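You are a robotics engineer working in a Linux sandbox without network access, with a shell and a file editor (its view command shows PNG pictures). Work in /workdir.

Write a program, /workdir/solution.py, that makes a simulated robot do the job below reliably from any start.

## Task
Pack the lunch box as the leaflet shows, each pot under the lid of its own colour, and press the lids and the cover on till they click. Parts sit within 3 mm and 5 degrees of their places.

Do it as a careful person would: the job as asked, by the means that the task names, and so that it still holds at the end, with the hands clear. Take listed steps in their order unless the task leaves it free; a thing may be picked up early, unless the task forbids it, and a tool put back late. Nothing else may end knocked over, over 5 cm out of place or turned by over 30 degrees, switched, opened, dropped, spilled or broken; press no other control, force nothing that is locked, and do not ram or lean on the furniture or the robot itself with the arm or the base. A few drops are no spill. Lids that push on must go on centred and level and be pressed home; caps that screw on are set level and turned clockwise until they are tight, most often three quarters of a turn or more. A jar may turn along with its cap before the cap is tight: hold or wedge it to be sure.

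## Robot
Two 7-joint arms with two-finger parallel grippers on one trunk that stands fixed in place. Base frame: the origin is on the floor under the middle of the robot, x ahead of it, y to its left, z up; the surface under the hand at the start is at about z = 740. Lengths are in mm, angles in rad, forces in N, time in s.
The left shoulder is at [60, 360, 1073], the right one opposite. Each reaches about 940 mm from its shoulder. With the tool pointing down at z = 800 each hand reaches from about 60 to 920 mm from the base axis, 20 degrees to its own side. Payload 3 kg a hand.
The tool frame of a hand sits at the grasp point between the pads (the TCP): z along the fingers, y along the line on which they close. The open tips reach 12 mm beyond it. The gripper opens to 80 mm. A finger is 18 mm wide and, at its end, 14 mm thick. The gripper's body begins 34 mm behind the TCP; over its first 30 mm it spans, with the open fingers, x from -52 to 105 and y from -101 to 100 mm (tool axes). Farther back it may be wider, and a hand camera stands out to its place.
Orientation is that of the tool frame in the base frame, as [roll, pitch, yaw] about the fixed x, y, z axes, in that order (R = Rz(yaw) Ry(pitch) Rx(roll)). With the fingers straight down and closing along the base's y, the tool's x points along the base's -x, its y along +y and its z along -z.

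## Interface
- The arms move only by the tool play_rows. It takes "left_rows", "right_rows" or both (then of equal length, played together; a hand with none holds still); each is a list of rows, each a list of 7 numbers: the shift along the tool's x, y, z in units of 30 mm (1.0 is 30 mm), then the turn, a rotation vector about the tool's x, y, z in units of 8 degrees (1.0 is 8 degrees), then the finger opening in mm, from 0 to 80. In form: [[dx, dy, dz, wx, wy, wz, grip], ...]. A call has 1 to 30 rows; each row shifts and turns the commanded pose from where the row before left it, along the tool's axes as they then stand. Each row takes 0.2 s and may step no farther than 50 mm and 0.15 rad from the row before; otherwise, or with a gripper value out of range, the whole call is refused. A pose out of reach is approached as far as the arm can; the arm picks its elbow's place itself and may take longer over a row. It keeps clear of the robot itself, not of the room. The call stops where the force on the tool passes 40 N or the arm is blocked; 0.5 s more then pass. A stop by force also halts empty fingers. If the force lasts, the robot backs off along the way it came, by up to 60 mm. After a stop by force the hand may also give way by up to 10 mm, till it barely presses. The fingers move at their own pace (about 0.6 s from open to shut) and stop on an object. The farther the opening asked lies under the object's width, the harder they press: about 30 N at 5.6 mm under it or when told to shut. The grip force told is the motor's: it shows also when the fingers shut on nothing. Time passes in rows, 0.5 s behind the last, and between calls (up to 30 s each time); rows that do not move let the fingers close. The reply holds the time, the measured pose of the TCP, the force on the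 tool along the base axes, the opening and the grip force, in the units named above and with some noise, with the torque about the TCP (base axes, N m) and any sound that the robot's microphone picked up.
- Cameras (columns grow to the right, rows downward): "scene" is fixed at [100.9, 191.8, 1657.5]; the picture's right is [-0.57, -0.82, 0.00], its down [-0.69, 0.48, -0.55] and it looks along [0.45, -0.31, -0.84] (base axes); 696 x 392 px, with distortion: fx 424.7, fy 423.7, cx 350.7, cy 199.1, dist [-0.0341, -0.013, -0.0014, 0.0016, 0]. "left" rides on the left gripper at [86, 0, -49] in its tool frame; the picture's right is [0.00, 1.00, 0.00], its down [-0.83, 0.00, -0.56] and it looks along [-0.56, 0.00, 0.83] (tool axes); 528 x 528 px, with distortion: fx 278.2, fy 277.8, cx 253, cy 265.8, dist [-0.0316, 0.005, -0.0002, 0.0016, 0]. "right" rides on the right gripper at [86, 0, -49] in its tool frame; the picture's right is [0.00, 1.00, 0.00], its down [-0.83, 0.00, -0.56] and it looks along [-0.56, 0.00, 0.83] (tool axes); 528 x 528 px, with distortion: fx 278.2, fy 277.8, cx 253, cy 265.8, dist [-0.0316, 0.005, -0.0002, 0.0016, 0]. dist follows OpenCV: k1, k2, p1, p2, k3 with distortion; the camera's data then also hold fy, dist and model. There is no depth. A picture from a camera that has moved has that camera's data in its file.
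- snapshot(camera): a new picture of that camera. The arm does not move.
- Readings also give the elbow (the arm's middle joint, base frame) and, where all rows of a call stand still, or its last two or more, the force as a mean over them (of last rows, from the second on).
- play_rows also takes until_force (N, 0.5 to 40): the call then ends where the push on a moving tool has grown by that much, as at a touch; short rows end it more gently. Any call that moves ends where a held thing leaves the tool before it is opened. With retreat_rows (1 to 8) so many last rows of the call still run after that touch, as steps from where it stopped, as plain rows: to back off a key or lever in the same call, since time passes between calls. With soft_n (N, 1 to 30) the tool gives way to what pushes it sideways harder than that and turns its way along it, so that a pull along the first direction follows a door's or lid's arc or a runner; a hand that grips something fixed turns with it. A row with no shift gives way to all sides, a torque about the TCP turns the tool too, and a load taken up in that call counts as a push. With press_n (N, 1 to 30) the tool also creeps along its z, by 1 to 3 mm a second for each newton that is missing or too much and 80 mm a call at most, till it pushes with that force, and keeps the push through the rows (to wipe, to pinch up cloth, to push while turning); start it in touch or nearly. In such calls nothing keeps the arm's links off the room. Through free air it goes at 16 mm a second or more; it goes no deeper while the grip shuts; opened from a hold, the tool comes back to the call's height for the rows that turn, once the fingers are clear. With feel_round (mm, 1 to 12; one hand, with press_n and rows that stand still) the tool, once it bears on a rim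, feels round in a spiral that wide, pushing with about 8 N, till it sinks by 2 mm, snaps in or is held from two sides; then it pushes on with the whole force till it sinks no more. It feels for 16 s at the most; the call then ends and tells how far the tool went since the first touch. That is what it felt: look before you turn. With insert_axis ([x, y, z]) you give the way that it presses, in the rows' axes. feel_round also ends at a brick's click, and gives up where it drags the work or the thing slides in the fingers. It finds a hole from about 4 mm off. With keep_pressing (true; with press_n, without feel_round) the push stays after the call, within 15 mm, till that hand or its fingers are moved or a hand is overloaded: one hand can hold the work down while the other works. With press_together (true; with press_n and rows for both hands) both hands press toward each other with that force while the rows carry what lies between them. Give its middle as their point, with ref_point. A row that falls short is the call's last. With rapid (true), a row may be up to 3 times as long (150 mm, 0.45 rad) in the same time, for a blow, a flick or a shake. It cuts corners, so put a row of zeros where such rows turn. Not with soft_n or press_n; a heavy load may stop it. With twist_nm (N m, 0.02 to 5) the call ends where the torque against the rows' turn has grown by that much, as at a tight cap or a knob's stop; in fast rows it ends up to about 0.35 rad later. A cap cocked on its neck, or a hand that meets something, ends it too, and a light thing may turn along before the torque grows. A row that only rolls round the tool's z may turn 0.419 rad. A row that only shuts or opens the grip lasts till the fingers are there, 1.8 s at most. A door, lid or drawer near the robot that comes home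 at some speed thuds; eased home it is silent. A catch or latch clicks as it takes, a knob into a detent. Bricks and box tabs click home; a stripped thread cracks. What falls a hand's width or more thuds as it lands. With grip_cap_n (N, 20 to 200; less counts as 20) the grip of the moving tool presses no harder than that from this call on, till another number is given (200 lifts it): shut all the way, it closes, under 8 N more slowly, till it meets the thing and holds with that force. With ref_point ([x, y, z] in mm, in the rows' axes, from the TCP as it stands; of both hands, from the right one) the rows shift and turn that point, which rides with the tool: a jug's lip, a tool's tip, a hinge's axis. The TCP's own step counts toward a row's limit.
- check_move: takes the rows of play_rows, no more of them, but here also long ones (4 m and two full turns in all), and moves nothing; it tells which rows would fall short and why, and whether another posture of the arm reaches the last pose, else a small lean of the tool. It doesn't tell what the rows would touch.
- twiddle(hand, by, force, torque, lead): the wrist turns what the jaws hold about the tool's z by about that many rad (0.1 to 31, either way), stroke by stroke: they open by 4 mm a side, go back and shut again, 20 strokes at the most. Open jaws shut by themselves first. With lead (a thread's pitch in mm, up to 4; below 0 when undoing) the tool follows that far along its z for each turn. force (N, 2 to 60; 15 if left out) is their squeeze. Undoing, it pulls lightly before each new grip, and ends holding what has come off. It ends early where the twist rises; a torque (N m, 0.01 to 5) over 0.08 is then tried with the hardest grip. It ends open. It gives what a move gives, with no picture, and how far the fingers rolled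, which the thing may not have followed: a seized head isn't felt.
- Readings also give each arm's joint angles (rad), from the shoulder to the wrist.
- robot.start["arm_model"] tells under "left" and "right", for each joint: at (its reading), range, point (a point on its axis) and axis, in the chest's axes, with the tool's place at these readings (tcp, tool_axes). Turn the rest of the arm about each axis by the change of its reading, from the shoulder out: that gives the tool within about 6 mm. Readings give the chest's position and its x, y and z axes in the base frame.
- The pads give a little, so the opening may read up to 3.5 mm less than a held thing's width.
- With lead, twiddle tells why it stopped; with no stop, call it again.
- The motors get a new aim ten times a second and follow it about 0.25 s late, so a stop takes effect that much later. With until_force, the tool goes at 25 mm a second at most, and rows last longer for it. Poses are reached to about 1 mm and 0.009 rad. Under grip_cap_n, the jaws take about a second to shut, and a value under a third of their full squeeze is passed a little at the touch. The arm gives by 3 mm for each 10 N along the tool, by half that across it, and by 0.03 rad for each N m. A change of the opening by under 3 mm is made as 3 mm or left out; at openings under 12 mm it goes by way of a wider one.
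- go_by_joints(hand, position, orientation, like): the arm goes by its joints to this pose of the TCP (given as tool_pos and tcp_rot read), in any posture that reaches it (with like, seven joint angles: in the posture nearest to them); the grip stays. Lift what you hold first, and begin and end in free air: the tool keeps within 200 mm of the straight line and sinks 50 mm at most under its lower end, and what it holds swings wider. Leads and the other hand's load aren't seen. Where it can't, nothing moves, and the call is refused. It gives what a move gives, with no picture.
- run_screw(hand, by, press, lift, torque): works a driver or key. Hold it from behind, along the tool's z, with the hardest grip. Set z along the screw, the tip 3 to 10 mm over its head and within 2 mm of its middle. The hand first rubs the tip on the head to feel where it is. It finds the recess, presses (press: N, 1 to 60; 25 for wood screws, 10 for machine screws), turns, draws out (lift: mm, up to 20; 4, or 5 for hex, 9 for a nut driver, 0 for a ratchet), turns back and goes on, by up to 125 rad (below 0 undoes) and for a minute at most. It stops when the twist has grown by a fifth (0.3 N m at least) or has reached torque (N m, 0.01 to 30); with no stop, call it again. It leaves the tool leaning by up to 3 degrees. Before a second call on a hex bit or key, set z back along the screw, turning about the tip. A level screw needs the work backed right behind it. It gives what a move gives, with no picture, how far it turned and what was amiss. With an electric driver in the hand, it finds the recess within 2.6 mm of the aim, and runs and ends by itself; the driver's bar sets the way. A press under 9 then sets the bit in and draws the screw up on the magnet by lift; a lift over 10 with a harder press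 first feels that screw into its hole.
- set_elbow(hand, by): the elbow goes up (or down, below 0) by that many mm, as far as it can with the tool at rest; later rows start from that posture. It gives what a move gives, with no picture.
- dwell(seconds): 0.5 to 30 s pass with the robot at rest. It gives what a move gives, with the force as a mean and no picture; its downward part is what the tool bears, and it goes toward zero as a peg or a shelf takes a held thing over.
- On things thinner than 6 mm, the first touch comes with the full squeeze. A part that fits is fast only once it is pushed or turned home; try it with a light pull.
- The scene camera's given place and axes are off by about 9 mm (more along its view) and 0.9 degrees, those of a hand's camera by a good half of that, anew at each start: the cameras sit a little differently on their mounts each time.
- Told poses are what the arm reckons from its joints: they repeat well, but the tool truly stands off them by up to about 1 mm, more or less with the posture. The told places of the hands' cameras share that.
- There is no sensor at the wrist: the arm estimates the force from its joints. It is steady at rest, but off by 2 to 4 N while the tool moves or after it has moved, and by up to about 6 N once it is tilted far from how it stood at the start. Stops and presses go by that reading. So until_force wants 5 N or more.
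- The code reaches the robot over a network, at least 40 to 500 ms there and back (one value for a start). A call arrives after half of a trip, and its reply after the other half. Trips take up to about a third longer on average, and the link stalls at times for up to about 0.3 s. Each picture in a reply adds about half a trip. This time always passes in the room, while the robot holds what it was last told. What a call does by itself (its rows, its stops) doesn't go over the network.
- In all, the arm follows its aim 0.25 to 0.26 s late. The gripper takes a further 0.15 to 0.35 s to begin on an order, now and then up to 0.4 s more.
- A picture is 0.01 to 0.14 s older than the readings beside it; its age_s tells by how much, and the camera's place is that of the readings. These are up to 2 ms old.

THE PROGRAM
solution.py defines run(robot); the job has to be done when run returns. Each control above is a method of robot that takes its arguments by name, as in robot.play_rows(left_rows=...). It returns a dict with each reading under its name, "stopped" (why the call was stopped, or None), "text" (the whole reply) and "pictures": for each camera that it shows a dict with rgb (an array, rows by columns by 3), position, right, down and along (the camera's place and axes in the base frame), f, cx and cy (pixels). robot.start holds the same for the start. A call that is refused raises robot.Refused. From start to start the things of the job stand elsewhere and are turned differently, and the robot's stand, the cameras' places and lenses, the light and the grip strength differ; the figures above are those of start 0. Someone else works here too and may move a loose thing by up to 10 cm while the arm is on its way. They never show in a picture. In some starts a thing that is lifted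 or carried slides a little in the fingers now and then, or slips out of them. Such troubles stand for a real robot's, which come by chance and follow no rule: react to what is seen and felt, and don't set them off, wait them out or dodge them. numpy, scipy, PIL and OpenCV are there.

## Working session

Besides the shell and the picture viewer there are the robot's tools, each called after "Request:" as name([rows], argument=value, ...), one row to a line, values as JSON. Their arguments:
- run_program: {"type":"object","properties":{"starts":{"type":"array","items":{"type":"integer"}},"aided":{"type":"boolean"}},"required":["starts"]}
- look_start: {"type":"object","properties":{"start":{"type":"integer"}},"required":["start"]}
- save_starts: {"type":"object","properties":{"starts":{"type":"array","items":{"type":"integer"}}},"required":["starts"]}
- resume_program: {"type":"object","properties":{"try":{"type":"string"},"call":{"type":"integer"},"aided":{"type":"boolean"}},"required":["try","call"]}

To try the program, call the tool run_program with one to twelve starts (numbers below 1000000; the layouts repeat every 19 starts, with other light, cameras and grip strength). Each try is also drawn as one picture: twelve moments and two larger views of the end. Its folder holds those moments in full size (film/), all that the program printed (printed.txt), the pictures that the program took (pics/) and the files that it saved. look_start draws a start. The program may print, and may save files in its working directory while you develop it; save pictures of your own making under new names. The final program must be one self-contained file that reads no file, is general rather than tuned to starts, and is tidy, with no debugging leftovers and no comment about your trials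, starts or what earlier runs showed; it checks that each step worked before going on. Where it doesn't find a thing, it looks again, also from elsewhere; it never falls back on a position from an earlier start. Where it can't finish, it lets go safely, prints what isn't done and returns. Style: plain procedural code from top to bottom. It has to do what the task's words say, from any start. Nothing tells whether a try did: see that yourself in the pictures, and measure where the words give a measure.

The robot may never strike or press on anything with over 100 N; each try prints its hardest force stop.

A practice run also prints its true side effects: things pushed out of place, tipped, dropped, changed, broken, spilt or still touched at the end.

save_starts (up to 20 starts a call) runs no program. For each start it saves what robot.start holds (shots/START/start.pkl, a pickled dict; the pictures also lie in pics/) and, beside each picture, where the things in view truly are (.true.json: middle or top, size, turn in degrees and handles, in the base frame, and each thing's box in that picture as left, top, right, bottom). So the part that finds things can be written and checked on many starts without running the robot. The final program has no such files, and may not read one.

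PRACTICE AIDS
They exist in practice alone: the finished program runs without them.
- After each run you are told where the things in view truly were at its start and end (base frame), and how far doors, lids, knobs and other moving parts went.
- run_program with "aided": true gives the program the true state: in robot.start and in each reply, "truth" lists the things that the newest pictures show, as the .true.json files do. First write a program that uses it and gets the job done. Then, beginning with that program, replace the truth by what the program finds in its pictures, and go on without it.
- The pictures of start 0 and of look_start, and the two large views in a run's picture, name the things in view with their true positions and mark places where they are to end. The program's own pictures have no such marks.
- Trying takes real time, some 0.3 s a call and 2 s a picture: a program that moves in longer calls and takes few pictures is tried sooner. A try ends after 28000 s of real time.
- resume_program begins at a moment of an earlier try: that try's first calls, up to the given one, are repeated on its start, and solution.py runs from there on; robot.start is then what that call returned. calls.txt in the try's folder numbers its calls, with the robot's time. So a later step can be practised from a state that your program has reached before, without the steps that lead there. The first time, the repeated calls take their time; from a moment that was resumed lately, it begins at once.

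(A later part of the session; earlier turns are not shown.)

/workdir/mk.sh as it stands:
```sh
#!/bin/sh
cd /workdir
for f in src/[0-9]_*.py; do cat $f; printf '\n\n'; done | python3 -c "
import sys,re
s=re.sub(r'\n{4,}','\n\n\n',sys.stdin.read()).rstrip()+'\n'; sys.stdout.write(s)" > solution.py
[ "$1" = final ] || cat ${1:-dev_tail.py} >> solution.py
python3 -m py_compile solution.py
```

```bash
cd /workdir && cat src/4_*.py src/5_*.py src/6_*.py
```

```text
# ---------------------------------------------------------------- room for the hand

CELL, CORNER, TALL = 6.0, np.array([150.0, -850.0]), 250.0
GRID = CORNER + CELL * np.moveaxis(np.mgrid[:170, :250], 0, -1)


def map_clutter(views):
    """How high other things may stand: space is free where a picture sees the table or the kit through it."""
    masks = []
    for view in views:
        table = (likeness(view, cv2.GaussianBlur(view.rgb, (3, 3), 0), "table")[0] > 0.5).astype(np.uint8)
        kit = np.zeros_like(table)
        for name, T in W.things.items():
            corners = np.concatenate([shape.points for shape in KIT[name].body + KIT[name].outline])
            paint(kit, project(view, apply(T, corners)), 1)
        _, labels, stats, _ = cv2.connectedComponentsWithStats(table | cv2.dilate(kit, square(9)), connectivity=4)
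        clear = ((labels > 0) & (stats[labels, cv2.CC_STAT_AREA] > 5000)).astype(np.uint8)
        masks.append(cv2.erode(cv2.dilate(clear, square(5)), square(9)))
    heights = np.zeros(GRID.shape[:2], np.float32)
    standing = np.ones(heights.shape, bool)
    for z in range(0, 120, 8):
        points = np.column_stack([GRID[standing], np.full(standing.sum(), TABLE + z)])
        seen, free = np.zeros((2, len(points)), bool)
        for view, mask in zip(views, masks):
            pixels = project(view, points)
            inside = in_picture(view, pixels)
            columns, rows = pixels[inside].round().astype(int).T
            free[inside] |= mask[rows, columns] > 0
            seen |= inside & ~hidden(view, points, ignore=KIT)
        standing[standing] = seen & ~free
        heights[standing] = z + 8
    heights[heights > 110] = TALL
    x = GRID[..., 0]
    front = np.where((heights == TALL) & (x > 740), x, 2000).min(0)  # at the back stand leaflets, leaning away
    front = cv2.erode(front[None], np.ones((1, 21), np.uint8))
    slope = np.where((front > 770) & (x >= front), (x - front + CELL) / np.tan(np.radians(23)), TALL)
    return np.minimum(heights, slope).astype(np.float32)


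def height_map(ignore=()):
    """The heights of the clutter and of the kit above the table, with a margin all round."""
    heights = W.clutter.copy()
    for name, T in W.things.items():
        for shape in KIT[name].body if name not in ignore else ():
            layer, points = np.zeros_like(heights), apply(T, shape.points)
            paint(layer, ((points[:, :2] - CORNER) / CELL)[:, ::-1], points[:, 2].max() - TABLE)
            heights = np.maximum(heights, layer)
    return cv2.dilate(heights, square(3))


def sheet(xs, ys, z):
    """Points that cover a rectangle."""
    spans = [np.linspace(low, high, int((high - low) / 9) + 2) for low, high in (xs, ys)]
    return np.array([(x, y, z) for x in spans[0] for y in spans[1]])


HAND_BODY = np.concatenate([sheet((-19, 19), (-101, 101), -36), sheet((-26, 26), (-101, 101), -70),
                            sheet((-31, 31), (-101, 101), -110), sheet((-46, 46), (-46, 46), -112),
                            sheet((-46, 46), (-46, 46), -170), sheet((-56, -32), (-14, 14), -46),
                            sheet((70, 108), (-14, 14), -50)])


@lru_cache(None)
def finger_points(width):
    """The tips and knuckles of the fingers in the tool frame."""
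    finger = np.concatenate([sheet((-9, 9), (0, 14), TIP), sheet((-10, 10), (10, 27), -20)]) + (0, width / 2, 0)
    return np.concatenate([finger, finger * (1, -1, 1)])


def headroom(heights, points):
    """For each point, how far it is above what stands there; a bare table leaves all the room needed."""
    rows, columns = np.clip(((points[:, :2] - CORNER) / CELL).round().astype(int), 0, np.array(heights.shape) - 1).T
    below = heights[rows, columns]
    return np.where(below > 0, points[:, 2] - TABLE - below, 999.0)


def awkwardness(hand, T, width, maps):
    """How much speaks against working with the tool at this pose; with no width the fingers are sure of room."""
    body = apply(T, HAND_BODY)
    if not in_reach(hand, T) or body[:, 2].min() < TABLE + 2:
        return np.inf
    cost = 0.05 * max(0, stretch(hand, T) - 640) + 0.01 * abs(wrist_turn(hand, T) - np.mean(WRIST_TURN[hand]))
    cost += 0.5 * slant(T) + 80 * sum(gap(T, old) < 15 and np.linalg.norm((T - old)[:3, :3]) < 0.5 for old in W.failed)
    for heights, weight in zip(maps, (1.0, 0.1)):
        cost += weight * 8 * np.clip(4 - headroom(heights, body).min(), 0, 25)
        if width:
            cost += weight * 6 * np.clip(3 - headroom(heights, apply(T, finger_points(width))).min(), 0, 10)
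    return cost


def room_maps(name):
    heights = height_map(ignore=(name,))
    return heights, cv2.dilate(heights, square(5))


def taken_up(name, points):
    """How many of some points lie inside the table, the clutter or the kit, but for the named thing."""
    inside = (points[:, 2] < TABLE - 1) | (headroom(W.clutter, points) < 0)
    for other, T in W.things.items():
        if other != name and np.linalg.norm(points - T[:3, 3], axis=1).min() < np.linalg.norm(KIT[other].size):
            inside |= within(other, T, points)
    return inside.sum()


def crowding(name, T, width):
    """How much speaks against having the fingers at this pose, for what else is there."""
    finger = np.mgrid[-9:10:3, 0:15:2.8, TIP:-25:-4].reshape(3, -1).T
    finger[:, 1] = width / 2 + finger[:, 1] * (1 + np.maximum(0, -6 - finger[:, 2]) / 30)
    return 20 * taken_up(name, apply(T, np.concatenate([finger, finger * (1, -1, 1)]))) ** 0.5


def clearance(hand, T, heights):
    """How far the hand and what it holds are above everything, with the tool at this pose."""
    points = [HAND_BODY, finger_points(W.grip[hand])]
    if W.held and W.held.hand == hand:
        length, width, _ = KIT[W.held.name].size
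        underside = sheet((-length / 2, length / 2), (-width / 2, width / 2), 0)
        points += [apply(W.held.pose, underside), apply(W.held.pose, KIT[W.held.name].corners)]
    return headroom(heights, apply(T, np.concatenate(points))).min()


def in_the_clear(hand, T):
    """The pose, brought within reach and raised above what stands near it."""
    lift = 12 - clearance(hand, drawn_in(hand, T), height_map())
    return drawn_in(hand, shifted(T, dz=np.clip(lift, 0, HIGH - T[2, 3])))


def travel(hand, target):
    """Up, across and down, no higher than it takes to clear everything; the last stretch may be felt along."""
    heights, start = height_map(), W.aim[hand]
    level = max(start[2, 3], target[2, 3])
    for T in between(hand, start, target, 12):
        level = max(level, min(HIGH, T[2, 3] + 22 - clearance(hand, T, np.maximum(heights, 35))))
    doubt = np.clip(8 - clearance(hand, target, heights), 0, level - target[2, 3])
    legs = [drawn_in(hand, at_height(T, level)) for T in (start, target)]
    legs.append(drawn_in(hand, shifted(target, dz=doubt)) if doubt else target)
    if not all(np.allclose(T, W.aim[hand], rtol=0, atol=1e-3) or move(hand, T) for T in legs):
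        return False
    return not doubt or move(hand, target, step=5, until_force=9)
# ---------------------------------------------------------------- looking round

SURVEY = {"left": ((540, 200, 25), (740, 400, 15), (760, 200, 15), (760, -30, 15)),          # x, y and lean
          "right": ((520, -700, 25), (540, -450, 25), (760, -450, 15), (760, -170, 15), (540, -130, 25))}
CLOSE = ((-90, 0), (-90, 28), (0, 0), (90, 0), (90, 28), (180, 0))                           # turn and lean
WIDE = ((-70, 12), (20, 12), (110, 12))


def survey(shift=(0, 0)):
    """Pictures of the whole table from above."""
    views = []
    for hand, spots in SURVEY.items():
        take_turn(hand)
        move(hand, drawn_in(hand, at_height(W.aim[hand], HIGH)))
        for x, y, lean in spots:
            move(hand, drawn_in(hand, hand_pose(x + shift[0], y + shift[1], HIGH, 0, lean)))
            views.append(snapshot(hand))
    return views


def circle(hand, T, height, stations):
    """Pictures of a place from several sides."""
    take_turn(hand)
    W.grip[hand], views = W.grip[hand] if W.held else 80.0, []
    for turn, lean in stations:
        yaw = bearing(hand, T) + (turn if hand == "right" else -turn)
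        pose = frame(*T[:2, 3], TABLE + height, yaw) @ hand_pose(1.6 * lean, 0, -lean / 3, 0, lean)
        travel(hand, in_the_clear(hand, pose))
        views.append(snapshot(hand))
    return views


def get_bearings():
    """Find the box, calibrate both hand cameras on it, then find the parts and map what else is there."""
    for shift in ((0, 0), (-50, 60), (30, -70), (-80, -40)):
        W.things = {}
        views = survey(shift)
        W.balance = {hand: white_balance([view for view in views if view.hand == hand]) for hand in HANDS}
        box = find_box(views)
        if box is None:
            continue
        W.things["box"] = box
        W.clutter = map_clutter(views)
        close = {hand: circle(hand, box, 120, CLOSE) for hand in HANDS}
        if all(calibrate(hand, [view for view in views if view.hand == hand], close[hand], box) for hand in HANDS):
            break
    else:
        raise Trouble("the box was not found")
    W.things["box"] = box_way_round(close["right"] + close["left"], W.things["box"])
    for name in sorted(STEPS, key=lambda name: KIT[name].colour == "white"):   # glints on the others look white too
        T = detect(views, name)
        if T is not None:
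            W.things[name] = T
    dividers = [T for name, T in W.things.items() if KIT[name].rest]
    if len(dividers) == 2:
        W.things["rack"] = frame(*np.mean(dividers, axis=0)[:2, 3], TABLE, heading(dividers[0]))
    W.clutter = map_clutter(views + close["right"] + close["left"])


def note(name, T):
    """Note a new pose of a thing; what is packed goes with the box."""
    if name == "box":
        T = min((T, T @ frame(yaw=180)), key=lambda pose: abs(wrap(heading(pose) - heading(W.things["box"]))))
        for other in W.packed:
            W.things[other] = T @ inverse(W.things["box"]) @ W.things[other]
    W.things[name] = T


def spot(view, name):
    """Correct a thing's pose from one picture; tells whether it is there."""
    T = fit([view], name, W.things[name])
    share, expected = support([view], name, T)
    if share < 0.5 or expected < 30:
        return False
    note(name, T)
    return True


def inspect(name, T):
    """The pose of a thing from close by and from all sides, or None if it is not there after all."""
    hand = min(HANDS, key=lambda hand: np.linalg.norm(T[:3, 3] - SHOULDER[hand]) + 150 * (hand == "left"))
    views = circle(hand, frame(*middle(name, T)), middle(name, T)[2] - TABLE + 100, CLOSE)
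    T = locate(views, name, [T])
    return None if T is None else right_way_up(views, name, T)


def search(name):
    """Find a thing that is not where it was: from above its old place, else all over the table."""
    old = W.things[name] if name == "box" else W.things.pop(name, None)
    for shift in (None, (0, 0), (-60, 70))[old is None:]:
        views = circle(W.hand, old, 220, WIDE) if shift is None else survey(shift)
        T = detect(views, name) if name == "box" else locate(views, name)
        if T is not None and name != "box":
            T = inspect(name, T)
        if T is not None:
            note(name, T)
            return
    raise Trouble(f"the {name} was not found")
# ---------------------------------------------------------------- choosing how to take hold

def plan(kind, cost, hand, start, grasp, width=0.0, slack=0.0, goal=None, second=None):
    """kind: pack, ferry or drag; start and goal: poses of the thing; grasp: the tool's pose in the thing's frame;
    width and slack: what the fingers shut on and open by; second: the other hand's grasp, if it takes over."""
    return SimpleNamespace(kind=kind, cost=cost, hand=hand, start=start, grasp=grasp, width=width, slack=slack,
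                           goal=goal, second=second)


def cheapest(ways):
    return min(ways, key=lambda way: way.cost, default=plan("pack", np.inf, None, None, None))


def grasp_pose(name, side=0.0, lean=0.0):
    """The usual grasp of a thing; leaning fingers hold with their lower corners."""
    grip = KIT[name].hold
    return hand_pose(grip.x, 0, grip.tips + abs(lean) / 20, side, lean) @ frame(x=np.clip(lean / 3, -6, 6), z=-TIP)


def stances(name, T, boxed):
    """The poses in which a thing is the same; in the box, round ones are held across their cell's diagonal."""
    period = KIT[name].period
    if period or not boxed:
        return [T @ frame(yaw=turn) for turn in np.arange(0, 360, period or 15)]
    return [frame(*T[:3, 3], heading(W.things["box"]) + turn) for turn in (45, 135, 225, 315)]


def seat_of(name):
    return W.things["box"] @ KIT[name].seat


def in_box(T):
    x, y, _ = apply(inverse(W.things["box"]), T[:3, 3])
    return abs(x) < KIT["box"].size[0] / 2 and abs(y) < KIT["box"].size[1] / 2


def in_order(name, T):
    """Whether a thing stands upright on the table, in its rack or at its own seat."""
    if in_box(T):
        return tilt(T) < 5 and gap(T, seat_of(name)) < 7 and name != "cover"
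    return tilt(T) < 5 and T[2, 3] < TABLE + KIT[name].rest + 2


def best_pose(hand, poses, grasp, width, maps):
    """Of some poses of a thing, the one that the hand works at most easily, with its cost."""
    costs = [awkwardness(hand, T @ grasp, width, maps) for T in poses]
    return min(costs), poses[int(np.argmin(costs))]


def best_way(name, source, places=None, leans=(0,)):
    """The hand and grasp that take a thing most easily to its seat, or to one of some places on the table."""
    maps, grip, boxed, ways = room_maps(name), KIT[name].hold, in_box(source), []
    sources, goals = stances(name, source, boxed), places or stances(name, seat_of(name), True)
    for hand, side, lean in product(HANDS, (0, 180) if KIT[name].period == 360 else (0,), leans):
        grasp = grasp_pose(name, side, lean)
        taking, start = best_pose(hand, sources, grasp, 0 if boxed else grip.width + 12, maps)
        taking += 0 if boxed else crowding(name, start @ grasp, grip.width + 10)
        putting, goal = best_pose(hand, goals, grasp, grip.width + 8 if places else 0, maps)
        ways.append(plan("ferry" if places else "pack", taking + putting + (hand == "left"), hand, start, grasp,
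                         grip.width, grip.slack if boxed else 12, goal))
    return cheapest(ways)


def free_places(name):
    """Poses on bare table between the arms."""
    room = CELL * cv2.distanceTransform((height_map(ignore=(name,)) == 0).astype(np.uint8), cv2.DIST_L2, 5)
    spots = GRID[::4, ::4][(room > np.hypot(*KIT[name].size[:2]) / 2 + 20)[::4, ::4]]
    distances = np.linalg.norm(spots - (520, -80), axis=1) + 999 * (spots[:, 0] < 400)
    nearest = [k for k in np.argsort(distances)[:6] if distances[k] < 400]
    return [frame(x, y, TABLE, yaw) for x, y in spots[nearest] for yaw in range(0, 360, 30)]


# ---------------------------------------------------------------- picking up what has fallen

RIGHTS_ITSELF = {"pot": 30.0, "lid": 50.0}                           # let go at less of a tilt, it falls upright
REACH_OVER = 78.0                                                    # between two hands side by side on one thing


def pinches(name):
    """Grasps from all sides of a thing, each with the width between the pads."""
    grip, height, end = KIT[name].hold, KIT[name].size[2], extent(name)[0] / 2 - 11
    if not KIT[name].period:
        levels, past = ((28, 39.5), 6) if name.endswith("pot") else ((6.5,), 4.5)
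        for z, side, lean in product(levels, range(0, 360, 15), range(-180, 180, 10)):
            yield hand_pose(0, 0, z, side, lean) @ frame(z=past - TIP), grip.width
        return
    stations = (grip.x, -end) if name == "spoon" else (grip.x, -end, end)
    for x, roll, side in product(stations, (0,) if name == "cover" else (0, 90, 180, 270), (0, 180)):
        across, deep = (height, grip.width) if roll % 180 else (grip.width, height)
        tips = deep / 2 - min(7, deep + 0.3)
        yield frame(x, 0, height / 2, roll=roll) @ hand_pose(0, 0, tips, side) @ frame(z=-TIP), across


def resting(name, grasp, place=np.eye(4)):
    """The pose in which a thing held so is set down on a place: as upright as a leaning hand can make it."""
    T = hand_pose(0, 0, 0, 0, np.degrees(np.arcsin(np.clip(grasp[2, 0], -0.52, 0.56)))) @ inverse(grasp)
    return on_table(name, place @ shifted(T, *-middle(name, T)))


def second_grasp(name, first):
    """The grasp from above with which the other hand can take a thing over, or None if it has no room."""
    x, camera_end = first[0, 3], first[0, 0]
    if slant(first) > 150 and not KIT[name].period:
        return grasp_pose(name, heading(first) + 90)
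    if slant(first) > 150 and (name != "spoon" or x < -30):
        return grasp_pose(name, 180 * (camera_end > 0))
    if KIT[name].period == 180 and slant(first) > 80 and x * camera_end > 40:
        return shifted(grasp_pose(name, 180 * (x < 0)), dx=x - np.sign(x) * REACH_OVER - KIT[name].hold.x)
    return None


def best_rescue(name, source):
    """The easiest way to pick up a thing that lies anyhow and to get it upright again."""
    maps, divider, ways = room_maps(name), bool(KIT[name].rest), []
    if not KIT[name].period:
        source = source @ frame(yaw=np.degrees(np.arctan2(source[2, 1], source[2, 0])))
    for grasp, width in pinches(name):
        if slant(source @ grasp) > 46 or apply(inverse(grasp), KIT[name].corners)[:, 2].min() < PALM + 2:
            continue
        cost, second = crowding(name, source @ grasp, width + 8) + 0.3 * abs(grasp[0, 3]), None
        left_over = tilt(resting(name, grasp))
        if left_over < RIGHTS_ITSELF.get(kind_of(name), 5):
            kind, cost = "pack" if divider else "ferry", cost + left_over
        elif (second := second_grasp(name, grasp)) is not None:
            kind, cost = "pack" if divider else "ferry", cost + 60
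        else:
            kind, cost = "ferry", cost + 150
        ways += [plan(kind, cost + awkwardness(hand, source @ grasp, 0, maps), hand, source, grasp, width, 8,
                      second=second) for hand in HANDS]
    return cheapest(ways)


# ---------------------------------------------------------------- choosing what to do next

def best_lift(name, source):
    """Straight into the box if one hand can do that with ease, else first to a place where it can."""
    if not in_order(name, source):
        return best_rescue(name, source)
    way = best_way(name, source)
    if way.cost > 25 and not KIT[name].rest and (places := free_places(name)):
        ferry = best_way(name, source, places, (0, 12, -12, 24, -24, 34, -31))
        ferry.cost += 15 + best_way(name, ferry.goal).cost
        way = cheapest([way, ferry])
    return way


def best_drag(name, source):
    """The easiest way to draw a thing along, with the shut fingers on its top, to where it is easier to lift."""
    maps, points, ends, ways = room_maps(name), apply(source, filling(name)), [], []
    lengthwise, wedged = np.degrees(np.arctan2(source[1, 0], source[0, 0])), taken_up(name, points)
    for course, length in product(range(0, 360, 30), (40, 80)):
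        pull = frame(yaw=lengthwise + course)[:3, 0]
        if all(taken_up(name, points + along * pull) <= wedged for along in range(5, length + 1, 5)):
            cost = best_lift(name, shifted(source, *length * pull)).cost
            ends.append((min(cost, 300 + length * pull[0]) + length / 20, length, pull))
    if not ends:
        return cheapest(ways)
    later, length, pull = min(ends, key=lambda end: end[0])
    x, y, _ = middle(name, source) + 8 * pull
    for hand, roll, yaw in product(HANDS, (0, -18, 18, -28, 28), range(0, 360, 15)):
        tool = hand_pose(x, y, highest(name, source), yaw) @ frame(roll=roll) @ frame(y=-14 * np.sign(roll), z=-TIP)
        cost = awkwardness(hand, tool, 0, maps)
        if cost < 200:
            cost += crowding(name, tool, 0) + awkwardness(hand, shifted(tool, *length * pull), 0, maps)
        ways.append(plan("drag", 20 + later + cost, hand, source, inverse(source) @ tool,
                         goal=shifted(source, *length * pull)))
    return cheapest(ways)


def choose_way(name):
    """A thing is lifted, unless it is hemmed in or too far off and lies flat enough to be drawn along."""
    source = W.things[name]
    way = best_lift(name, source)
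    flat = abs(source[2, :3]).max() > 0.99 and highest(name, source) - lowest(name, source) < extent(name)[0] / 3
    if way.cost > 100 and flat and not (KIT[name].rest and abs(source[2, 2]) > 0.5):
        way = cheapest([way, best_drag(name, source)])
    return way
```

```bash
cd /workdir && cat src/7_*.py; cat dev_tail.py
```

```text
# ---------------------------------------------------------------- taking and putting

def depth(name, tool):
    """How far the finger tips reach down past a thing's top."""
    return highest(name, W.things[name]) - apply(tool, (0, 0, TIP))[2]


def way_out(tool):
    """The steepest direction along the pads, scaled to a rise of one."""
    up = UP - tool[:3, 1] * tool[2, 1]
    return up / up[2]


def over(name, tool, margin):
    """A tool's pose at a thing, drawn back till the finger tips are by a margin above it."""
    return shifted(tool, *way_out(tool) * (depth(name, tool) + margin))


def approach(name, way):
    """Hover over a thing and look at it; tells whether it is where it was thought to be.

    A fallen thing has just been seen from all sides, and may well be hidden from here.
    """
    take_turn(way.hand)
    W.things[name], W.grip[way.hand] = way.start, way.width + way.slack
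    arrived = travel(way.hand, over(name, way.start @ way.grasp, 28))
    if not arrived:
        W.failed.append(way.start @ way.grasp)
        rise(way.hand, 50)
    if spot(snapshot(way.hand), name) or arrived and not in_order(name, way.start):
        return arrived
    search(name)
    return False


def shut_on(hand, width):
    """Shut the fingers; tells whether something of that width is between them."""
    set_grip(hand, 0)
    return abs(opening(hand) + 0.7 - width) < 2.5


def note_hold(name, hand, T, grasp, width):
    """Note that a hand has shut on a thing at a pose, and so has drawn it to the middle between its fingers."""
    pose = inverse(measured(hand)) @ T
    W.held = SimpleNamespace(name=name, hand=hand, pose=shifted(pose, dy=-(pose @ grasp)[1, 3]), width=width)


def take(name, way):
    """Take hold of a thing; tells whether the fingers have it."""
    hand = way.hand
    if not approach(name, way):
        return False
    goal = W.things[name] @ way.grasp
    if line_up(hand, over(name, goal, 4), 0.4 if way.width < 10 else 1.0):
        lower(hand, goal[2, 3], along=way_out(goal))
    if measured(hand)[2, 3] < goal[2, 3] + 2.5 and shut_on(hand, way.width):
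        W.homes.setdefault(name, W.things[name])
        note_hold(name, hand, W.things.pop(name), way.grasp, way.width)
        return True
    W.failed.append(goal)
    set_grip(hand, way.width + way.slack)
    move(hand, over(name, goal, 28), step=6)
    if not in_order(name, way.start):
        search(name)
    return False


def drag(name, way):
    """Bear lightly on a thing and draw it along."""
    hand = way.hand
    if not approach(name, way):
        return
    touch = W.things[name] @ way.grasp
    if move(hand, shifted(touch, dz=8), step=8, until_force=8) and not lower(hand, touch[2, 3] - 16, step=1.0):
        move(hand, shifted(W.aim[hand], dz=-1.5))
        before = measured(hand)
        move(hand, shifted(W.aim[hand], *(way.goal - way.start)[:2, 3]), step=4, until_force=14)
        W.things[name] = shifted(W.things[name], *(measured(hand) - before)[:2, 3])
    else:
        W.failed.append(touch)
    rise(hand, 40)


def let_go():
    """Open the fingers a little and draw them up past the thing."""
    held = W.held
    note_release()
    set_grip(held.hand, held.width + KIT[held.name].hold.slack)
    rise(held.hand, depth(held.name, W.aim[held.hand]) + 14, step=4)


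def check_hold(view):
    """Correct the pose of the held thing from a picture; it counts as sunk or tipped only if that shows clearly.

    A divider is seen edge on, which does not tell its height.
    """
    name, T, pads = W.held.name, view.tool @ W.held.pose, view.tool @ frame(z=6)
    loose, proof = (SLIDING + ("pitch",), 0.04) if KIT[name].rest else (FLOATING, 0.2)
    fits = [(fit([view], name, T, (8, 4, 2, 2), SLIDING, pads), proof)]
    fits += [(fit([view], name, T, reaches, loose, pads), 0) for reaches in ((24, 12, 6, 3, 2), (10, 5, 3, 2), (4, 2))]
    T, _ = max(fits, key=lambda entry: support([view], name, entry[0], 1.0)[0] + entry[1])
    W.held.pose = inverse(view.tool) @ T


def set_aside():
    """Put the held thing on a free place, else where it came from; an upright divider goes back into its rack."""
    name, hand, grasp = W.held.name, W.held.hand, inverse(W.held.pose)
    poses = stances(name, W.homes[name], False)
    racked = KIT[name].rest and slant(grasp) < 20
    if not racked:
        poses = [resting(name, grasp, place) for place in free_places(name) or poses]
    pose = best_pose(hand, poses, grasp, W.held.width + 8, room_maps(name))[1]
    travel(hand, shifted(pose, dz=20) @ grasp)
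    if racked:
        check_hold(snapshot(hand))
    goal = pose @ inverse(W.held.pose)
    line_up(hand, shifted(goal, dz=12), 0.4 if racked else 3)
    lower(hand, goal[2, 3] - 2, step=1.5)
    let_go()
    W.things[name] = frame(*pose[:3, 3], heading(pose)) if tilt(pose) < 5 else pose


def meeting(giver, first, second):
    """A thing's pose in mid-air at which two hands with these grasps come at it from their own sides.

    All of it is pitched, as no wrist can turn a camera to the far side.
    """
    down = first[:3, 2] + second[:3, 2] + 0.1 * (first[:3, 0] + second[:3, 0])
    left = (first[:3, 2] - second[:3, 2]) * (1 if giver == "right" else -1)
    T = np.eye(4)
    T[:3, :3] = Rotation.align_vectors([(0, 1, 0), -UP], [100 * left, down])[0].as_matrix()
    T[:3, 3] = -apply(T, (first[:3, 3] + second[:3, 3]) / 2)
    return frame(500, 0, TABLE + 100 + 0.45 * slant(first), pitch=28) @ T


def hand_over(second):
    """Pass the held thing to the other hand, if that gets hold of it; the empty hand goes out of the way."""
    name, giver, taker, heights = W.held.name, W.held.hand, OTHER[W.held.hand], height_map()
    grasps, width = {giver: inverse(W.held.pose), taker: second}, KIT[name].hold.width
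    T = meeting(giver, grasps[giver], second)
    T = shifted(T, dz=np.clip(20 - min(clearance(hand, T @ grasps[hand], heights) for hand in HANDS), 0, 120))
    aside = {hand: shifted(plumb(T @ grasps[hand]), dy=170 if hand == "left" else -170) for hand in HANDS}
    W.grip[taker] = min(width + 24, 80)
    try:
        if all(travel(hand, aside[hand]) for hand in (giver, taker)) and move(giver, T @ grasps[giver]):
            T = measured(giver) @ W.held.pose
            if (move(taker, *(T @ second @ frame(z=z) for z in (-100, -30)))
                    and move(taker, T @ second, step=3, until_force=9) and shut_on(taker, width)):
                note_hold(name, taker, T, second, width)
    finally:
        for hand in HANDS:
            if not W.held or W.held.hand != hand:
                set_grip(hand, opening(hand) + 16)
                move(hand, W.aim[hand] @ frame(z=-100), aside[hand], step=20)
    move(W.held.hand, aside[W.held.hand])
    take_turn(W.held.hand)


# ---------------------------------------------------------------- into the box

NUDGES = ((0, 0, 0), (0, 0, 0), (1, 0, 0), (-1, 0, 0), (0, 1, 0), (0, -1, 0),    # x, y and yaw, in units of play
          (2, 0, 0), (-2, 0, 0), (0, 0, 0.7), (0, 0, -0.7), (3, 0, 0), (-3, 0, 0), (4, 0, 0), (-4, 0, 0))


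def sight_seat(name):
    """Hover over the box and look at it and at the held thing; gives the pose that this is to take, or None."""
    hand, pot = W.held.hand, name.replace("lid", "pot")
    for _ in range(3):
        take_turn(hand)
        grasp = inverse(W.held.pose)
        cost, seat = best_pose(hand, stances(name, seat_of(name), True), grasp, 0, room_maps(name))
        turn = inverse(seat_of(name)) @ seat
        offset = (W.things["box"] - seat)[:2, 3] if pot == name else -50 * (seat @ grasp)[:2, 0]
        hover = at_height(shifted(seat, *offset), TABLE + 72) @ grasp
        if not (np.isfinite(cost) and travel(hand, in_the_clear(hand, hover))):
            break
        view = snapshot(hand)
        check_hold(view)
        box_shows = name == "cover" or spot(view, "box")
        if pot != name and (spot(view, pot) or box_shows):
            return frame(*W.things[pot][:3, 3], heading(seat_of(name) @ turn))
        if box_shows:
            return seat_of(name) @ turn
        search("box")
    return None


def insert(name):
    """Set the held thing into its seat; tells whether it went all the way down."""
    hand, way = W.held.hand, KIT[name].fit
    for nudge in NUDGES if KIT[name].rest else NUDGES[:6]:
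        seat = sight_seat(name)
        if seat is None:
            break
        x, y, yaw = way.play * np.array(nudge)
        high, entry, stop = (at_height(seat @ frame(x, y, 0, yaw), TABLE + z) @ inverse(W.held.pose)
                             for z in (64, way.entry, way.stop))
        if (move(hand, high, step=5, until_force=12)
                and line_up(hand, shifted(entry, dz=2.5), 0.38 * way.play, W.held.pose)):
            lower(hand, stop[2, 3] - 1, step=1.0)
        reached = (measured(hand) @ W.held.pose)[2, 3] - TABLE
        dev(name, "short by", round(reached - way.stop, 1))
        if reached < way.stop + way.short:
            return True
        move(hand, high, step=6)
        early = reached - (way.entry if reached > way.entry - 1.5 else RIM)
        if 1.5 < early < 8:                                          # it hangs lower in the fingers than was thought
            W.held.pose = W.held.pose @ frame(z=-early)
    return False


def centre(name):
    """Lift the held thing a little within the box and set it down again right on its place."""
    hand, now = W.held.hand, measured(W.held.hand) @ W.held.pose
    seat = min(stances(name, seat_of(name), True), key=lambda T: abs(wrap(heading(T) - heading(now))))
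    goal = at_height(seat, now[2, 3]) @ inverse(W.held.pose)
    rise(hand, 3)
    line_up(hand, shifted(goal, dz=3), 0.5, W.held.pose, above=4)
    lower(hand, goal[2, 3] - 0.5, step=1.0)


def press(hand, forces):
    """Push straight down, harder each time; tells whether the click was heard."""
    for force in forces:
        lower(hand, measured(hand)[2, 3] - 28, force, step=1.0)
        dev("pressed to", round(measured(hand)[2, 3] - TIP - TABLE, 1), force, W.snapped)
        if W.snapped:
            return True
    return False


def fasten(name):
    """Press the held lid or cover home and let it go; if it has not clicked, press on its middle."""
    hand, height = W.held.hand, KIT[name].size[2]
    if press(hand, (26,)):
        W.packed.append(name)
        if name != "cover":                                          # a hard push drags the pot aside
            centre(name)
    let_go()
    if name not in W.packed:
        x, y, z = W.things[name][:3, 3]
        move(hand, hand_pose(x, y, z + height + TIP + 10, heading(W.aim[hand])))
        set_grip(hand, 0)
        if press(hand, (26, 36)) or abs(measured(hand)[2, 3] - TIP - height - seat_of(name)[2, 3]) < 1:
            W.packed.append(name)
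        rise(hand, 15)


# ---------------------------------------------------------------- checking what is packed

LEEWAY = {"pot": 3.5, "lid": 1.8, "spoon": 1.8}                      # the rest are held in place by the box


def note_seated(name):
    T = W.things[name]
    W.things[name] = frame(*T[:2, 3], seat_of(name)[2, 3], heading(T))
    if name.endswith("lid"):
        W.things[name.replace("lid", "pot")] = at_height(W.things[name], TABLE + FLOOR)


def look_at_box():
    """A picture of the whole box from above, with its pose brought up to date as long as it is open."""
    for _ in range(3):
        W.grip[W.hand] = 80.0
        travel(W.hand, in_the_clear(W.hand, hand_pose(*W.things["box"][:2, 3], TABLE + 105, heading(W.aim[W.hand]))))
        view = snapshot(W.hand)
        if "cover" in W.packed or spot(view, "box"):
            return view
        search("box")
    raise Trouble("the box was lost from sight")


def out_of_place(view, name):
    """How far a packed thing is from its seat in a picture, in mm or degrees; None if it does not show there."""
    T = fit([view], name, W.things[name], (8, 4, 2, 2))
    share, expected = support([view], name, T)
    error = inverse(seat_of(name)) @ T
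    dev("PLACED", name, error[:2, 3], "%.2f/%d" % (share, expected))
    if share < 0.3 or expected < 20:
        return None
    W.things[name] = T
    turn = wrap(heading(error), KIT[name].period) if KIT[name].period else 0.0
    return max(np.linalg.norm(error[:2, 3]), abs(turn) * 0.6)


def tidy(names):
    """Look at packed things and centre those that are off their places; tells whether all of them show."""
    for _ in range(2 + len(names)):
        view = look_at_box()
        errors = {name: out_of_place(view, name) for name in names}
        astray = [name for name in names if (errors[name] or 0) > LEEWAY.get(kind_of(name), np.inf)]
        if not astray:
            break
        name = max(astray, key=errors.get)
        if take(name, best_way(name, W.things[name])):
            centre(name)
            let_go()
            note_seated(name)
    return None not in errors.values()


def verified(name):
    """Look at a thing just packed.  A lid that has clicked is on its pot; anything else has to show there."""
    note_seated(name)
    if tidy([name]) or name.endswith("lid"):
        return True
    W.packed.remove(name)
    if name == "cover":
        raise Trouble("the cover has clicked, but does not show on the box")
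    search(name)
    if in_box(W.things[name]) and in_order(name, W.things[name]):
        W.packed.append(name)
    return name in W.packed


# ---------------------------------------------------------------- the job

def deliver(name):
    """One go at bringing a thing to its seat, or to a place from which that is easier."""
    if name not in W.things:
        search(name)
    way = choose_way(name)
    if not np.isfinite(way.cost):
        raise Trouble(f"the {name} is out of reach")
    if way.kind == "drag":
        drag(name, way)
        return
    if name == "cover" and way.kind == "pack":
        take_turn(way.hand)
        tidy([colour + " lid" for colour in COLOURS] + ["spoon"])
    if not take(name, way):
        return
    rise(way.hand, 24, step=4)
    if way.second is not None:
        hand_over(way.second)
    W.snapped = False
    if way.kind == "ferry" or slant(inverse(W.held.pose)) > 20 or not insert(name):
        set_aside()
        if tilt(W.things[name]) > 5:
            search(name)
    elif name.endswith(("lid", "cover")):
        fasten(name)
    else:
        let_go()
        W.packed.append(name)


def pack(name):
    """Bring one thing to its seat, with a fresh look and a fresh plan after each mishap."""
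    W.failed = []
    for _ in range(14):
        try:
            if name not in W.packed:
                deliver(name)
            if name in W.packed and verified(name):
                return
        except Slipped:
            rise(W.hand, 40)
            if name not in W.packed:
                search(name)
    raise Trouble(f"the {name} did not go into its place")


def run(robot):
    W.robot, W.reply, W.hand, W.held, W.snapped = robot, robot.start, "right", None, False
    W.packed, W.failed, W.homes = [], [], {}
    W.reading_offset = {hand: np.zeros(3) for hand in HANDS}
    W.aim = {hand: measured(hand) for hand in HANDS}
    W.grip = {hand: 80.0 for hand in HANDS}
    W.mount = {hand: np.eye(4) for hand in HANDS}
    try:
        get_bearings()
        for name in STEPS:
            pack(name)
    except (Trouble, robot.Refused) as trouble:
        print(f"Stopped: {trouble}.  Not packed:", ", ".join(name for name in STEPS if name not in W.packed))
        if W.held:
            with suppress(Slipped):
                set_aside()
    for hand in HANDS:
        park(hand)


# ================================================================ development logging
import pickle, sys, time, copy, traceback
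np.set_printoptions(precision=2, suppress=True, linewidth=200)
DEV = open('dev.txt', 'w')
def dev(*a): print(*a, file=DEV, flush=True)
LOG = []; TRUTH = {}; STATES = {}; PENDING = []; CONFIG = dict(drops=lambda rng: [], last='cover', go_on=True)
TN = {'box': 'lunch box', 'cover': 'lunch box cover', 'spoon': 'picnic spoon'}
def state():
    return copy.deepcopy({k: v for k, v in vars(W).items() if k not in ('robot', 'reply', 'clutter')})
def tpose(name):
    t = TRUTH.get(TN.get(name, name))
    if t is None: return None
    return frame(*t['centre'][:2], t['centre'][2], t['yaw'] + (90 if name in ('ice pack', 'spoon') else 0))
def ttilt(name): return TRUTH.get(TN.get(name, name), {}).get('tilt', 0)
def terr(name, T):
    t = tpose(name)
    return 'err None' if t is None else 'err %s tilt %.0f/%.0f' % ((apply(T, (0, 0, KIT[name].size[2] / 2)) - t[:3, 3]).round(1), tilt(T), ttilt(name))
def xyt(T): return np.r_[T[:3, 3], heading(T)]
def callers():
    return '>'.join(reversed([f.name for f in traceback.extract_stack()[-9:-2][::-1] if f.name not in ('play', 'run', '_run', 'snapshot', '<module>', '<genexpr>', 'wrapped', '<dictcomp>', '_run_module_as_main', '_run_code', 'main')][:3]))
class Spy:
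    def __init__(s, robot):
        s.r = robot; s.n = 0; s.start = robot.start; s.Refused = robot.Refused
        s.rng = np.random.default_rng(int(robot.start['pictures']['scene']['rgb'].sum()))
    def play_rows(s, **k):
        h = 'left' if 'left_rows' in k else 'right'; rows = k[h + '_rows']; drop = False
        if W.held and W.held.name in PENDING and callers().startswith('sight_seat>travel') and sum(np.hypot(*r[:2]) for r in rows) > 1.5:
            PENDING.remove(W.held.name); i = int(s.rng.integers(max(0, len(rows) - 9), max(1, len(rows) - 2))); drop = True
            k[h + '_rows'] = rows[:i] + [r[:6] + [min(80.0, W.held.width + 25)] for r in (rows[i:] + [[0.0] * 7] * 3)[:3]]
            dev('DROP', W.held.name, i, len(rows))
        r = s.r.play_rows(**k); s.n += 1
        if drop: r = dict(r, stopped='the held thing left the tool')
        extra = [l[:110] for l in r['text'].split('\n') if not l.startswith(('left', 'right', 't:', 'chest', 'truth'))]
        dev(f"  [{s.n}] {callers()} {h[0]} n={len(k[h+'_rows'])} pos {np.array(r[h+'_tool_pos'])} F {np.array(r[h+'_force'])} w {r[h+'_gripper_width']} {r[h+'_gripper_force']}", *extra)
        if 'left the tool' in str(r['stopped']) and not drop: dev('SLIP', W.held and W.held.name)
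        STATES[s.n] = state()
        return r
    def snapshot(s, **k):
        r = s.r.snapshot(**k); s.n += 1; h = k['camera']
        for t in r.get('truth') or []: TRUTH[t['name']] = t
        LOG.append(dict(hand=h, n=s.n, tag=callers(), picture=r['pictures'][h], tool=measured(h), width=opening(h), truth=r.get('truth'), state=state()))
        dev(f"  [{s.n}] PIC {len(LOG)-1} {callers()}")
        return r
_spot, _approach, _check, _run, _search, _pack, _hand_over = spot, approach, check_hold, run, search, pack, hand_over
def spot(view, name):
    old = W.things[name]; ok = _spot(view, name); T = W.things[name]
    dev('SPOT', name, ok, '%.2f/%d' % support([view], name, T), 'change', xyt(inverse(old) @ T).round(1), terr(name, T))
    return ok
def check_hold(view):
    old = W.held.pose; _check(view); T = view.tool @ W.held.pose
    dev('HOLD', W.held.name, xyt(inverse(old) @ W.held.pose).round(1), '%.2f/%d' % support([view], W.held.name, T), terr(W.held.name, T))
def approach(name, way):
    dev('TAKE', name, way.hand, way.kind, 'cost %.0f slant %.0f/%.0f w %.0f' % (way.cost, slant(way.grasp), slant(way.start @ way.grasp), way.width), xyt(way.start).round(), 'PASS' if way.second is not None else '')
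    return _approach(name, way)
def search(name):
    t0 = time.process_time(); n = len(LOG)
    try: _search(name)
    except Trouble: dev('NOT FOUND', name, n, TRUTH.get(TN.get(name, name), {}).get('centre'), ttilt(name)); raise
    T = W.things[name]
    dev('FOUND', name, 'pics %d-%d' % (n, len(LOG) - 1), xyt(T).round(), terr(name, T), 'in box' if in_box(T) else '', '%.0fs' % (time.process_time() - t0))
def hand_over(second):
    giver = W.held.hand; _hand_over(second); dev('HANDED', W.held.hand != giver)
def pack(name):
    if STEPS.index(name) > STEPS.index(CONFIG['last']): return
    try: _pack(name)
    except Trouble as t:
        dev('TROUBLE', t)
        if not CONFIG['go_on'] or W.held: raise
def final_truth():
    box = tpose('box')
    if box is None or 'box' not in W.things: return
    box = at_height(box, TABLE); out = []
    if abs(wrap(heading(box) - heading(W.things['box']))) < 1.5: box[:3, :3] = W.things['box'][:3, :3]
    for n in STEPS[:STEPS.index(CONFIG['last']) + 1]:
        t = tpose(n)
        if t is None: out.append(n + ' ?'); continue
        e = inverse(box @ KIT[n].seat) @ t; e[2, 3] -= KIT[n].size[2] / 2
        out.append('%s %.1f/%.0f%s%s' % (n[0] + n.split()[-1][0], np.hypot(*e[:2, 3]), e[2, 3], '/%.0f' % wrap(heading(e), KIT[n].period) if KIT[n].period else '', '/T%.0f' % ttilt(n) if ttilt(n) > 1 else ''))
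    dev('FINAL', ' '.join(out))
def run(robot):
    try:
        spy = Spy(robot); PENDING.extend(CONFIG['drops'](spy.rng))
        _run(spy)
        if TRUTH and 'box' in W.things:
            move('right', drawn_in('right', hand_pose(*W.things['box'][:2, 3], HIGH, 0, 20))); snapshot('right'); final_truth(); park('right')
    except Exception:
        dev(traceback.format_exc()); raise
    finally:
        pickle.dump(LOG, open('log.pkl', 'wb')); pickle.dump((STATES, getattr(W, 'clutter', None)), open('states.pkl', 'wb'))
```

```bash
cd /workdir && cat off.py t26.py t32.py t29.py; ./mk.sh
```

```text
import sys,pickle,glob,time
src=''.join(open(f).read() for f in sorted(glob.glob('src/[0-9]_*.py')))
exec(compile(src,'main','exec'))
from mont import mont,up
np.set_printoptions(precision=2,suppress=True,linewidth=220)
TN={'box':'lunch box','cover':'lunch box cover','spoon':'picnic spoon'}
def load(d):
    L=pickle.load(open(d+'/log.pkl','rb')); V=[]; TR={}
    for e in L:
        v=make_view(e['hand'],e['picture'],e['width']); v.read=e['tool']; v.tag=e['tag']; v.e=e; V.append(v)
        for t in e['truth'] or []: TR.setdefault(t['name'],t)
    W.things={}; W.packed=[]; W.held=None; W.mount={h:np.eye(4) for h in HANDS}; W.balance={h:white_balance([v for v in V if v.hand==h and v.tag=='survey']) for h in HANDS}
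    return V,TR
def terr(name,T,TR):
    t=TR[TN.get(name,name)]; yaw=t['yaw']+(90 if name in('ice pack','spoon') else 0)
    return np.r_[T[:2,3]-t['centre'][:2],wrap(heading(T)-yaw,KIT[name].period) if KIT[name].period else 0]
def show(v,items,k=1,reach=3,crop=False):
    im=up(v.rgb[:,:,::-1].copy(),k) if k!=1 else v.rgb[:,:,::-1].copy(); al=[]
    for name,T in items:
        p=project(v,apply(T,outline(v,name,T,2)[0])); al.append(p); e=find_edges(v,name,T,reach)
        for q in (p+.5)*k: im[int(q[1]),int(q[0])]=(255,0,255)
        if k>1:
            for q in (e.pixels+.5)*k: cv2.circle(im,(int(q[0]),int(q[1])),1,(0,255,255),-1)
    if crop:
        al=np.concatenate(al); a=np.clip(al.min(0)-15,0,527)*k; b=np.clip(al.max(0)+15,0,527)*k; im=im[int(a[1]):int(b[1]),int(a[0]):int(b[0])]
    return im
def entries(d):
    L=pickle.load(open(d+'/log.pkl','rb'))
    for e in L: e['view']=make_view(e['hand'],e['picture'],e['width'])
    return L
def use(e):
    import copy
    vars(W).update(copy.deepcopy(e['state'])); return e['view']
def xyt(T): return np.r_[T[:3, 3], heading(T)]
from off import *
for d in sys.argv[1:]:
    t0=time.time(); L=entries(d); V=[e['view'] for e in L]; TR={}
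    for e in L[:21]:
        for t in e['truth'] or []: TR.setdefault(t['name'],t)
    use(L[0]); views=V[:9]; W.things={}; W.mount={h:np.eye(4) for h in HANDS}
    W.balance = {hand: white_balance([view for view in views if view.hand == hand]) for hand in HANDS}
    box=find_box(views)
    if box is None: print(d,'NO BOX'); continue
    e=terr('box',box,TR); e[2]=wrap(e[2],180); print(d,'box',e)
    if 'circle' not in L[9]['tag']: continue
    W.things['box']=box
    close={'right':V[9:15],'left':V[15:21]}
    for h in HANDS:
        ok=calibrate(h,[v for v in views if v.hand==h],close[h],box); e=terr('box',W.things['box'],TR); e[2]=wrap(e[2],180)
        print(' ',h,ok,e,np.array([support([v],'box',W.things['box'],2.5)[0] for v in close[h]]),'vs old',xyt(inverse(L[21]['state']['mount'][h])@W.mount[h]))
    W.things["box"] = box_way_round(close["right"] + close["left"], W.things["box"])
    out=[]
    for name in STEPS:
        T=detect(views,name)
        if T is None: out.append(name+' NONE'); continue
        W.things[name]=T; e=terr(name,T,TR); out.append('%s %.1f/%.0f(%.2f)'%(name[0]+name.split()[-1][0],np.hypot(*e[:2]),e[2],belief(views,name,T)))
    print('  ',' '.join(out),'%.0fs'%(time.time()-t0),flush=True)
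from off import *
L=entries('runs/021_start46'); n='white divider'
use(L[50]); true=W.things[n]
for idx in ((22,23,24),(32,33,34)):
    use(L[idx[0]]); W.things.pop(n,None); views=[L[i]['view'] for i in idx]
    print('true belief',belief(views,n,true),[support([v],n,true,2) for v in views])
    U=detect(views,n); print('upright',None if U is None else (xyt(U),belief(views,n,U)))
    print([ (p.round(),len(s)) for p,s in sightings(views,n)])
    for c,T in sorted(fallen_guesses(views,n),key=lambda g:g[0])[:10]:
        F=fit(views,n,T,(10,5,3,2),FLOATING); print(round(c,1),middle(n,T),round(tilt(T)),middle(n,F),round(tilt(F)),round(belief(views,n,F),2))
views=[L[i]['view'] for i in (22,23,24)]
ims=[]
for v in views:
    im=show(v,[(n,true)],1)
    for b in patches(v,n): cv2.polylines(im,[b.astype(np.int32)],True,(0,255,0),1)
    ims.append(im)
mont(ims,3,'view/a.png')
from ik import *
L=entries('runs/020_start22'); use(L[30]); W.held=None; W.failed=[]; W.clutter=pickle.load(open('runs/020_start22/states.pkl','rb'))[1]
for h in HANDS: print(h,np.array(A[h]['range']).T)
def track(hand,poses):
    q=np.array([j['at'] for j in A[hand]['joints']]); P=fk(hand,q)[0]; lo,hi=np.array(A[hand]['range']).T; worst=9; em=0
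    for G in poses:
        for T in between(hand,P,G,60): q,e=ik(hand,T,q); worst=min(worst,(q-lo).min(),(hi-q).min()); em=max(em,e)
        P=G
    return q.round(2),round(worst,2),round(em,1)
def check(name,first,second):
    for giver in HANDS:
        T=meeting(giver,first,second); taker=OTHER[giver]
        for hand,g in ((giver,first),(taker,second)):
            tool=T@g; aside=shifted(plumb(tool),dy=170 if hand=='left' else -170)
            print('  ',giver[0],hand[0],tool[:3,3].round(),'z',tool[:3,2].round(2),'x',tool[:3,0].round(2),in_reach(hand,tool),*track(hand,[aside,tool]))
for name,T in (('orange divider',frame(549.2,-294,742,-91,0,90)),('red lid',frame(450,-100,752,10,0,180)),('ice pack',frame(450,-100,774,10,0,180)),('red pot',frame(450,-100,764.5,10,0,90)),('red pot',frame(450,-100,782,10,0,180)),('spoon',frame(450,-100,752,10,0,180)),('ice pack',frame(450,-100,763.7,10,0,90)),('red lid',on_table('red lid',frame(450,-100,763.7,10,0,70)))):
    old=W.things.get(name); W.things[name]=T; t0=time.time(); w=choose_way(name)
    print(name,'tilt %.0f'%tilt(T),w.kind,w.hand,'cost %.0f'%w.cost,'w',w.width,'grasp',w.grasp[:3,3],'slant %.0f/%.0f'%(slant(w.grasp),slant(w.start@w.grasp)),'rest %.0f'%tilt(resting(name,w.grasp)),None if w.second is None else w.second[:3,3],'%.1fs'%(time.time()-t0))
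    if w.second is not None and name!='red pot' and name!='spoon': check(name,w.grasp,w.second)
    W.things[name]=old
```

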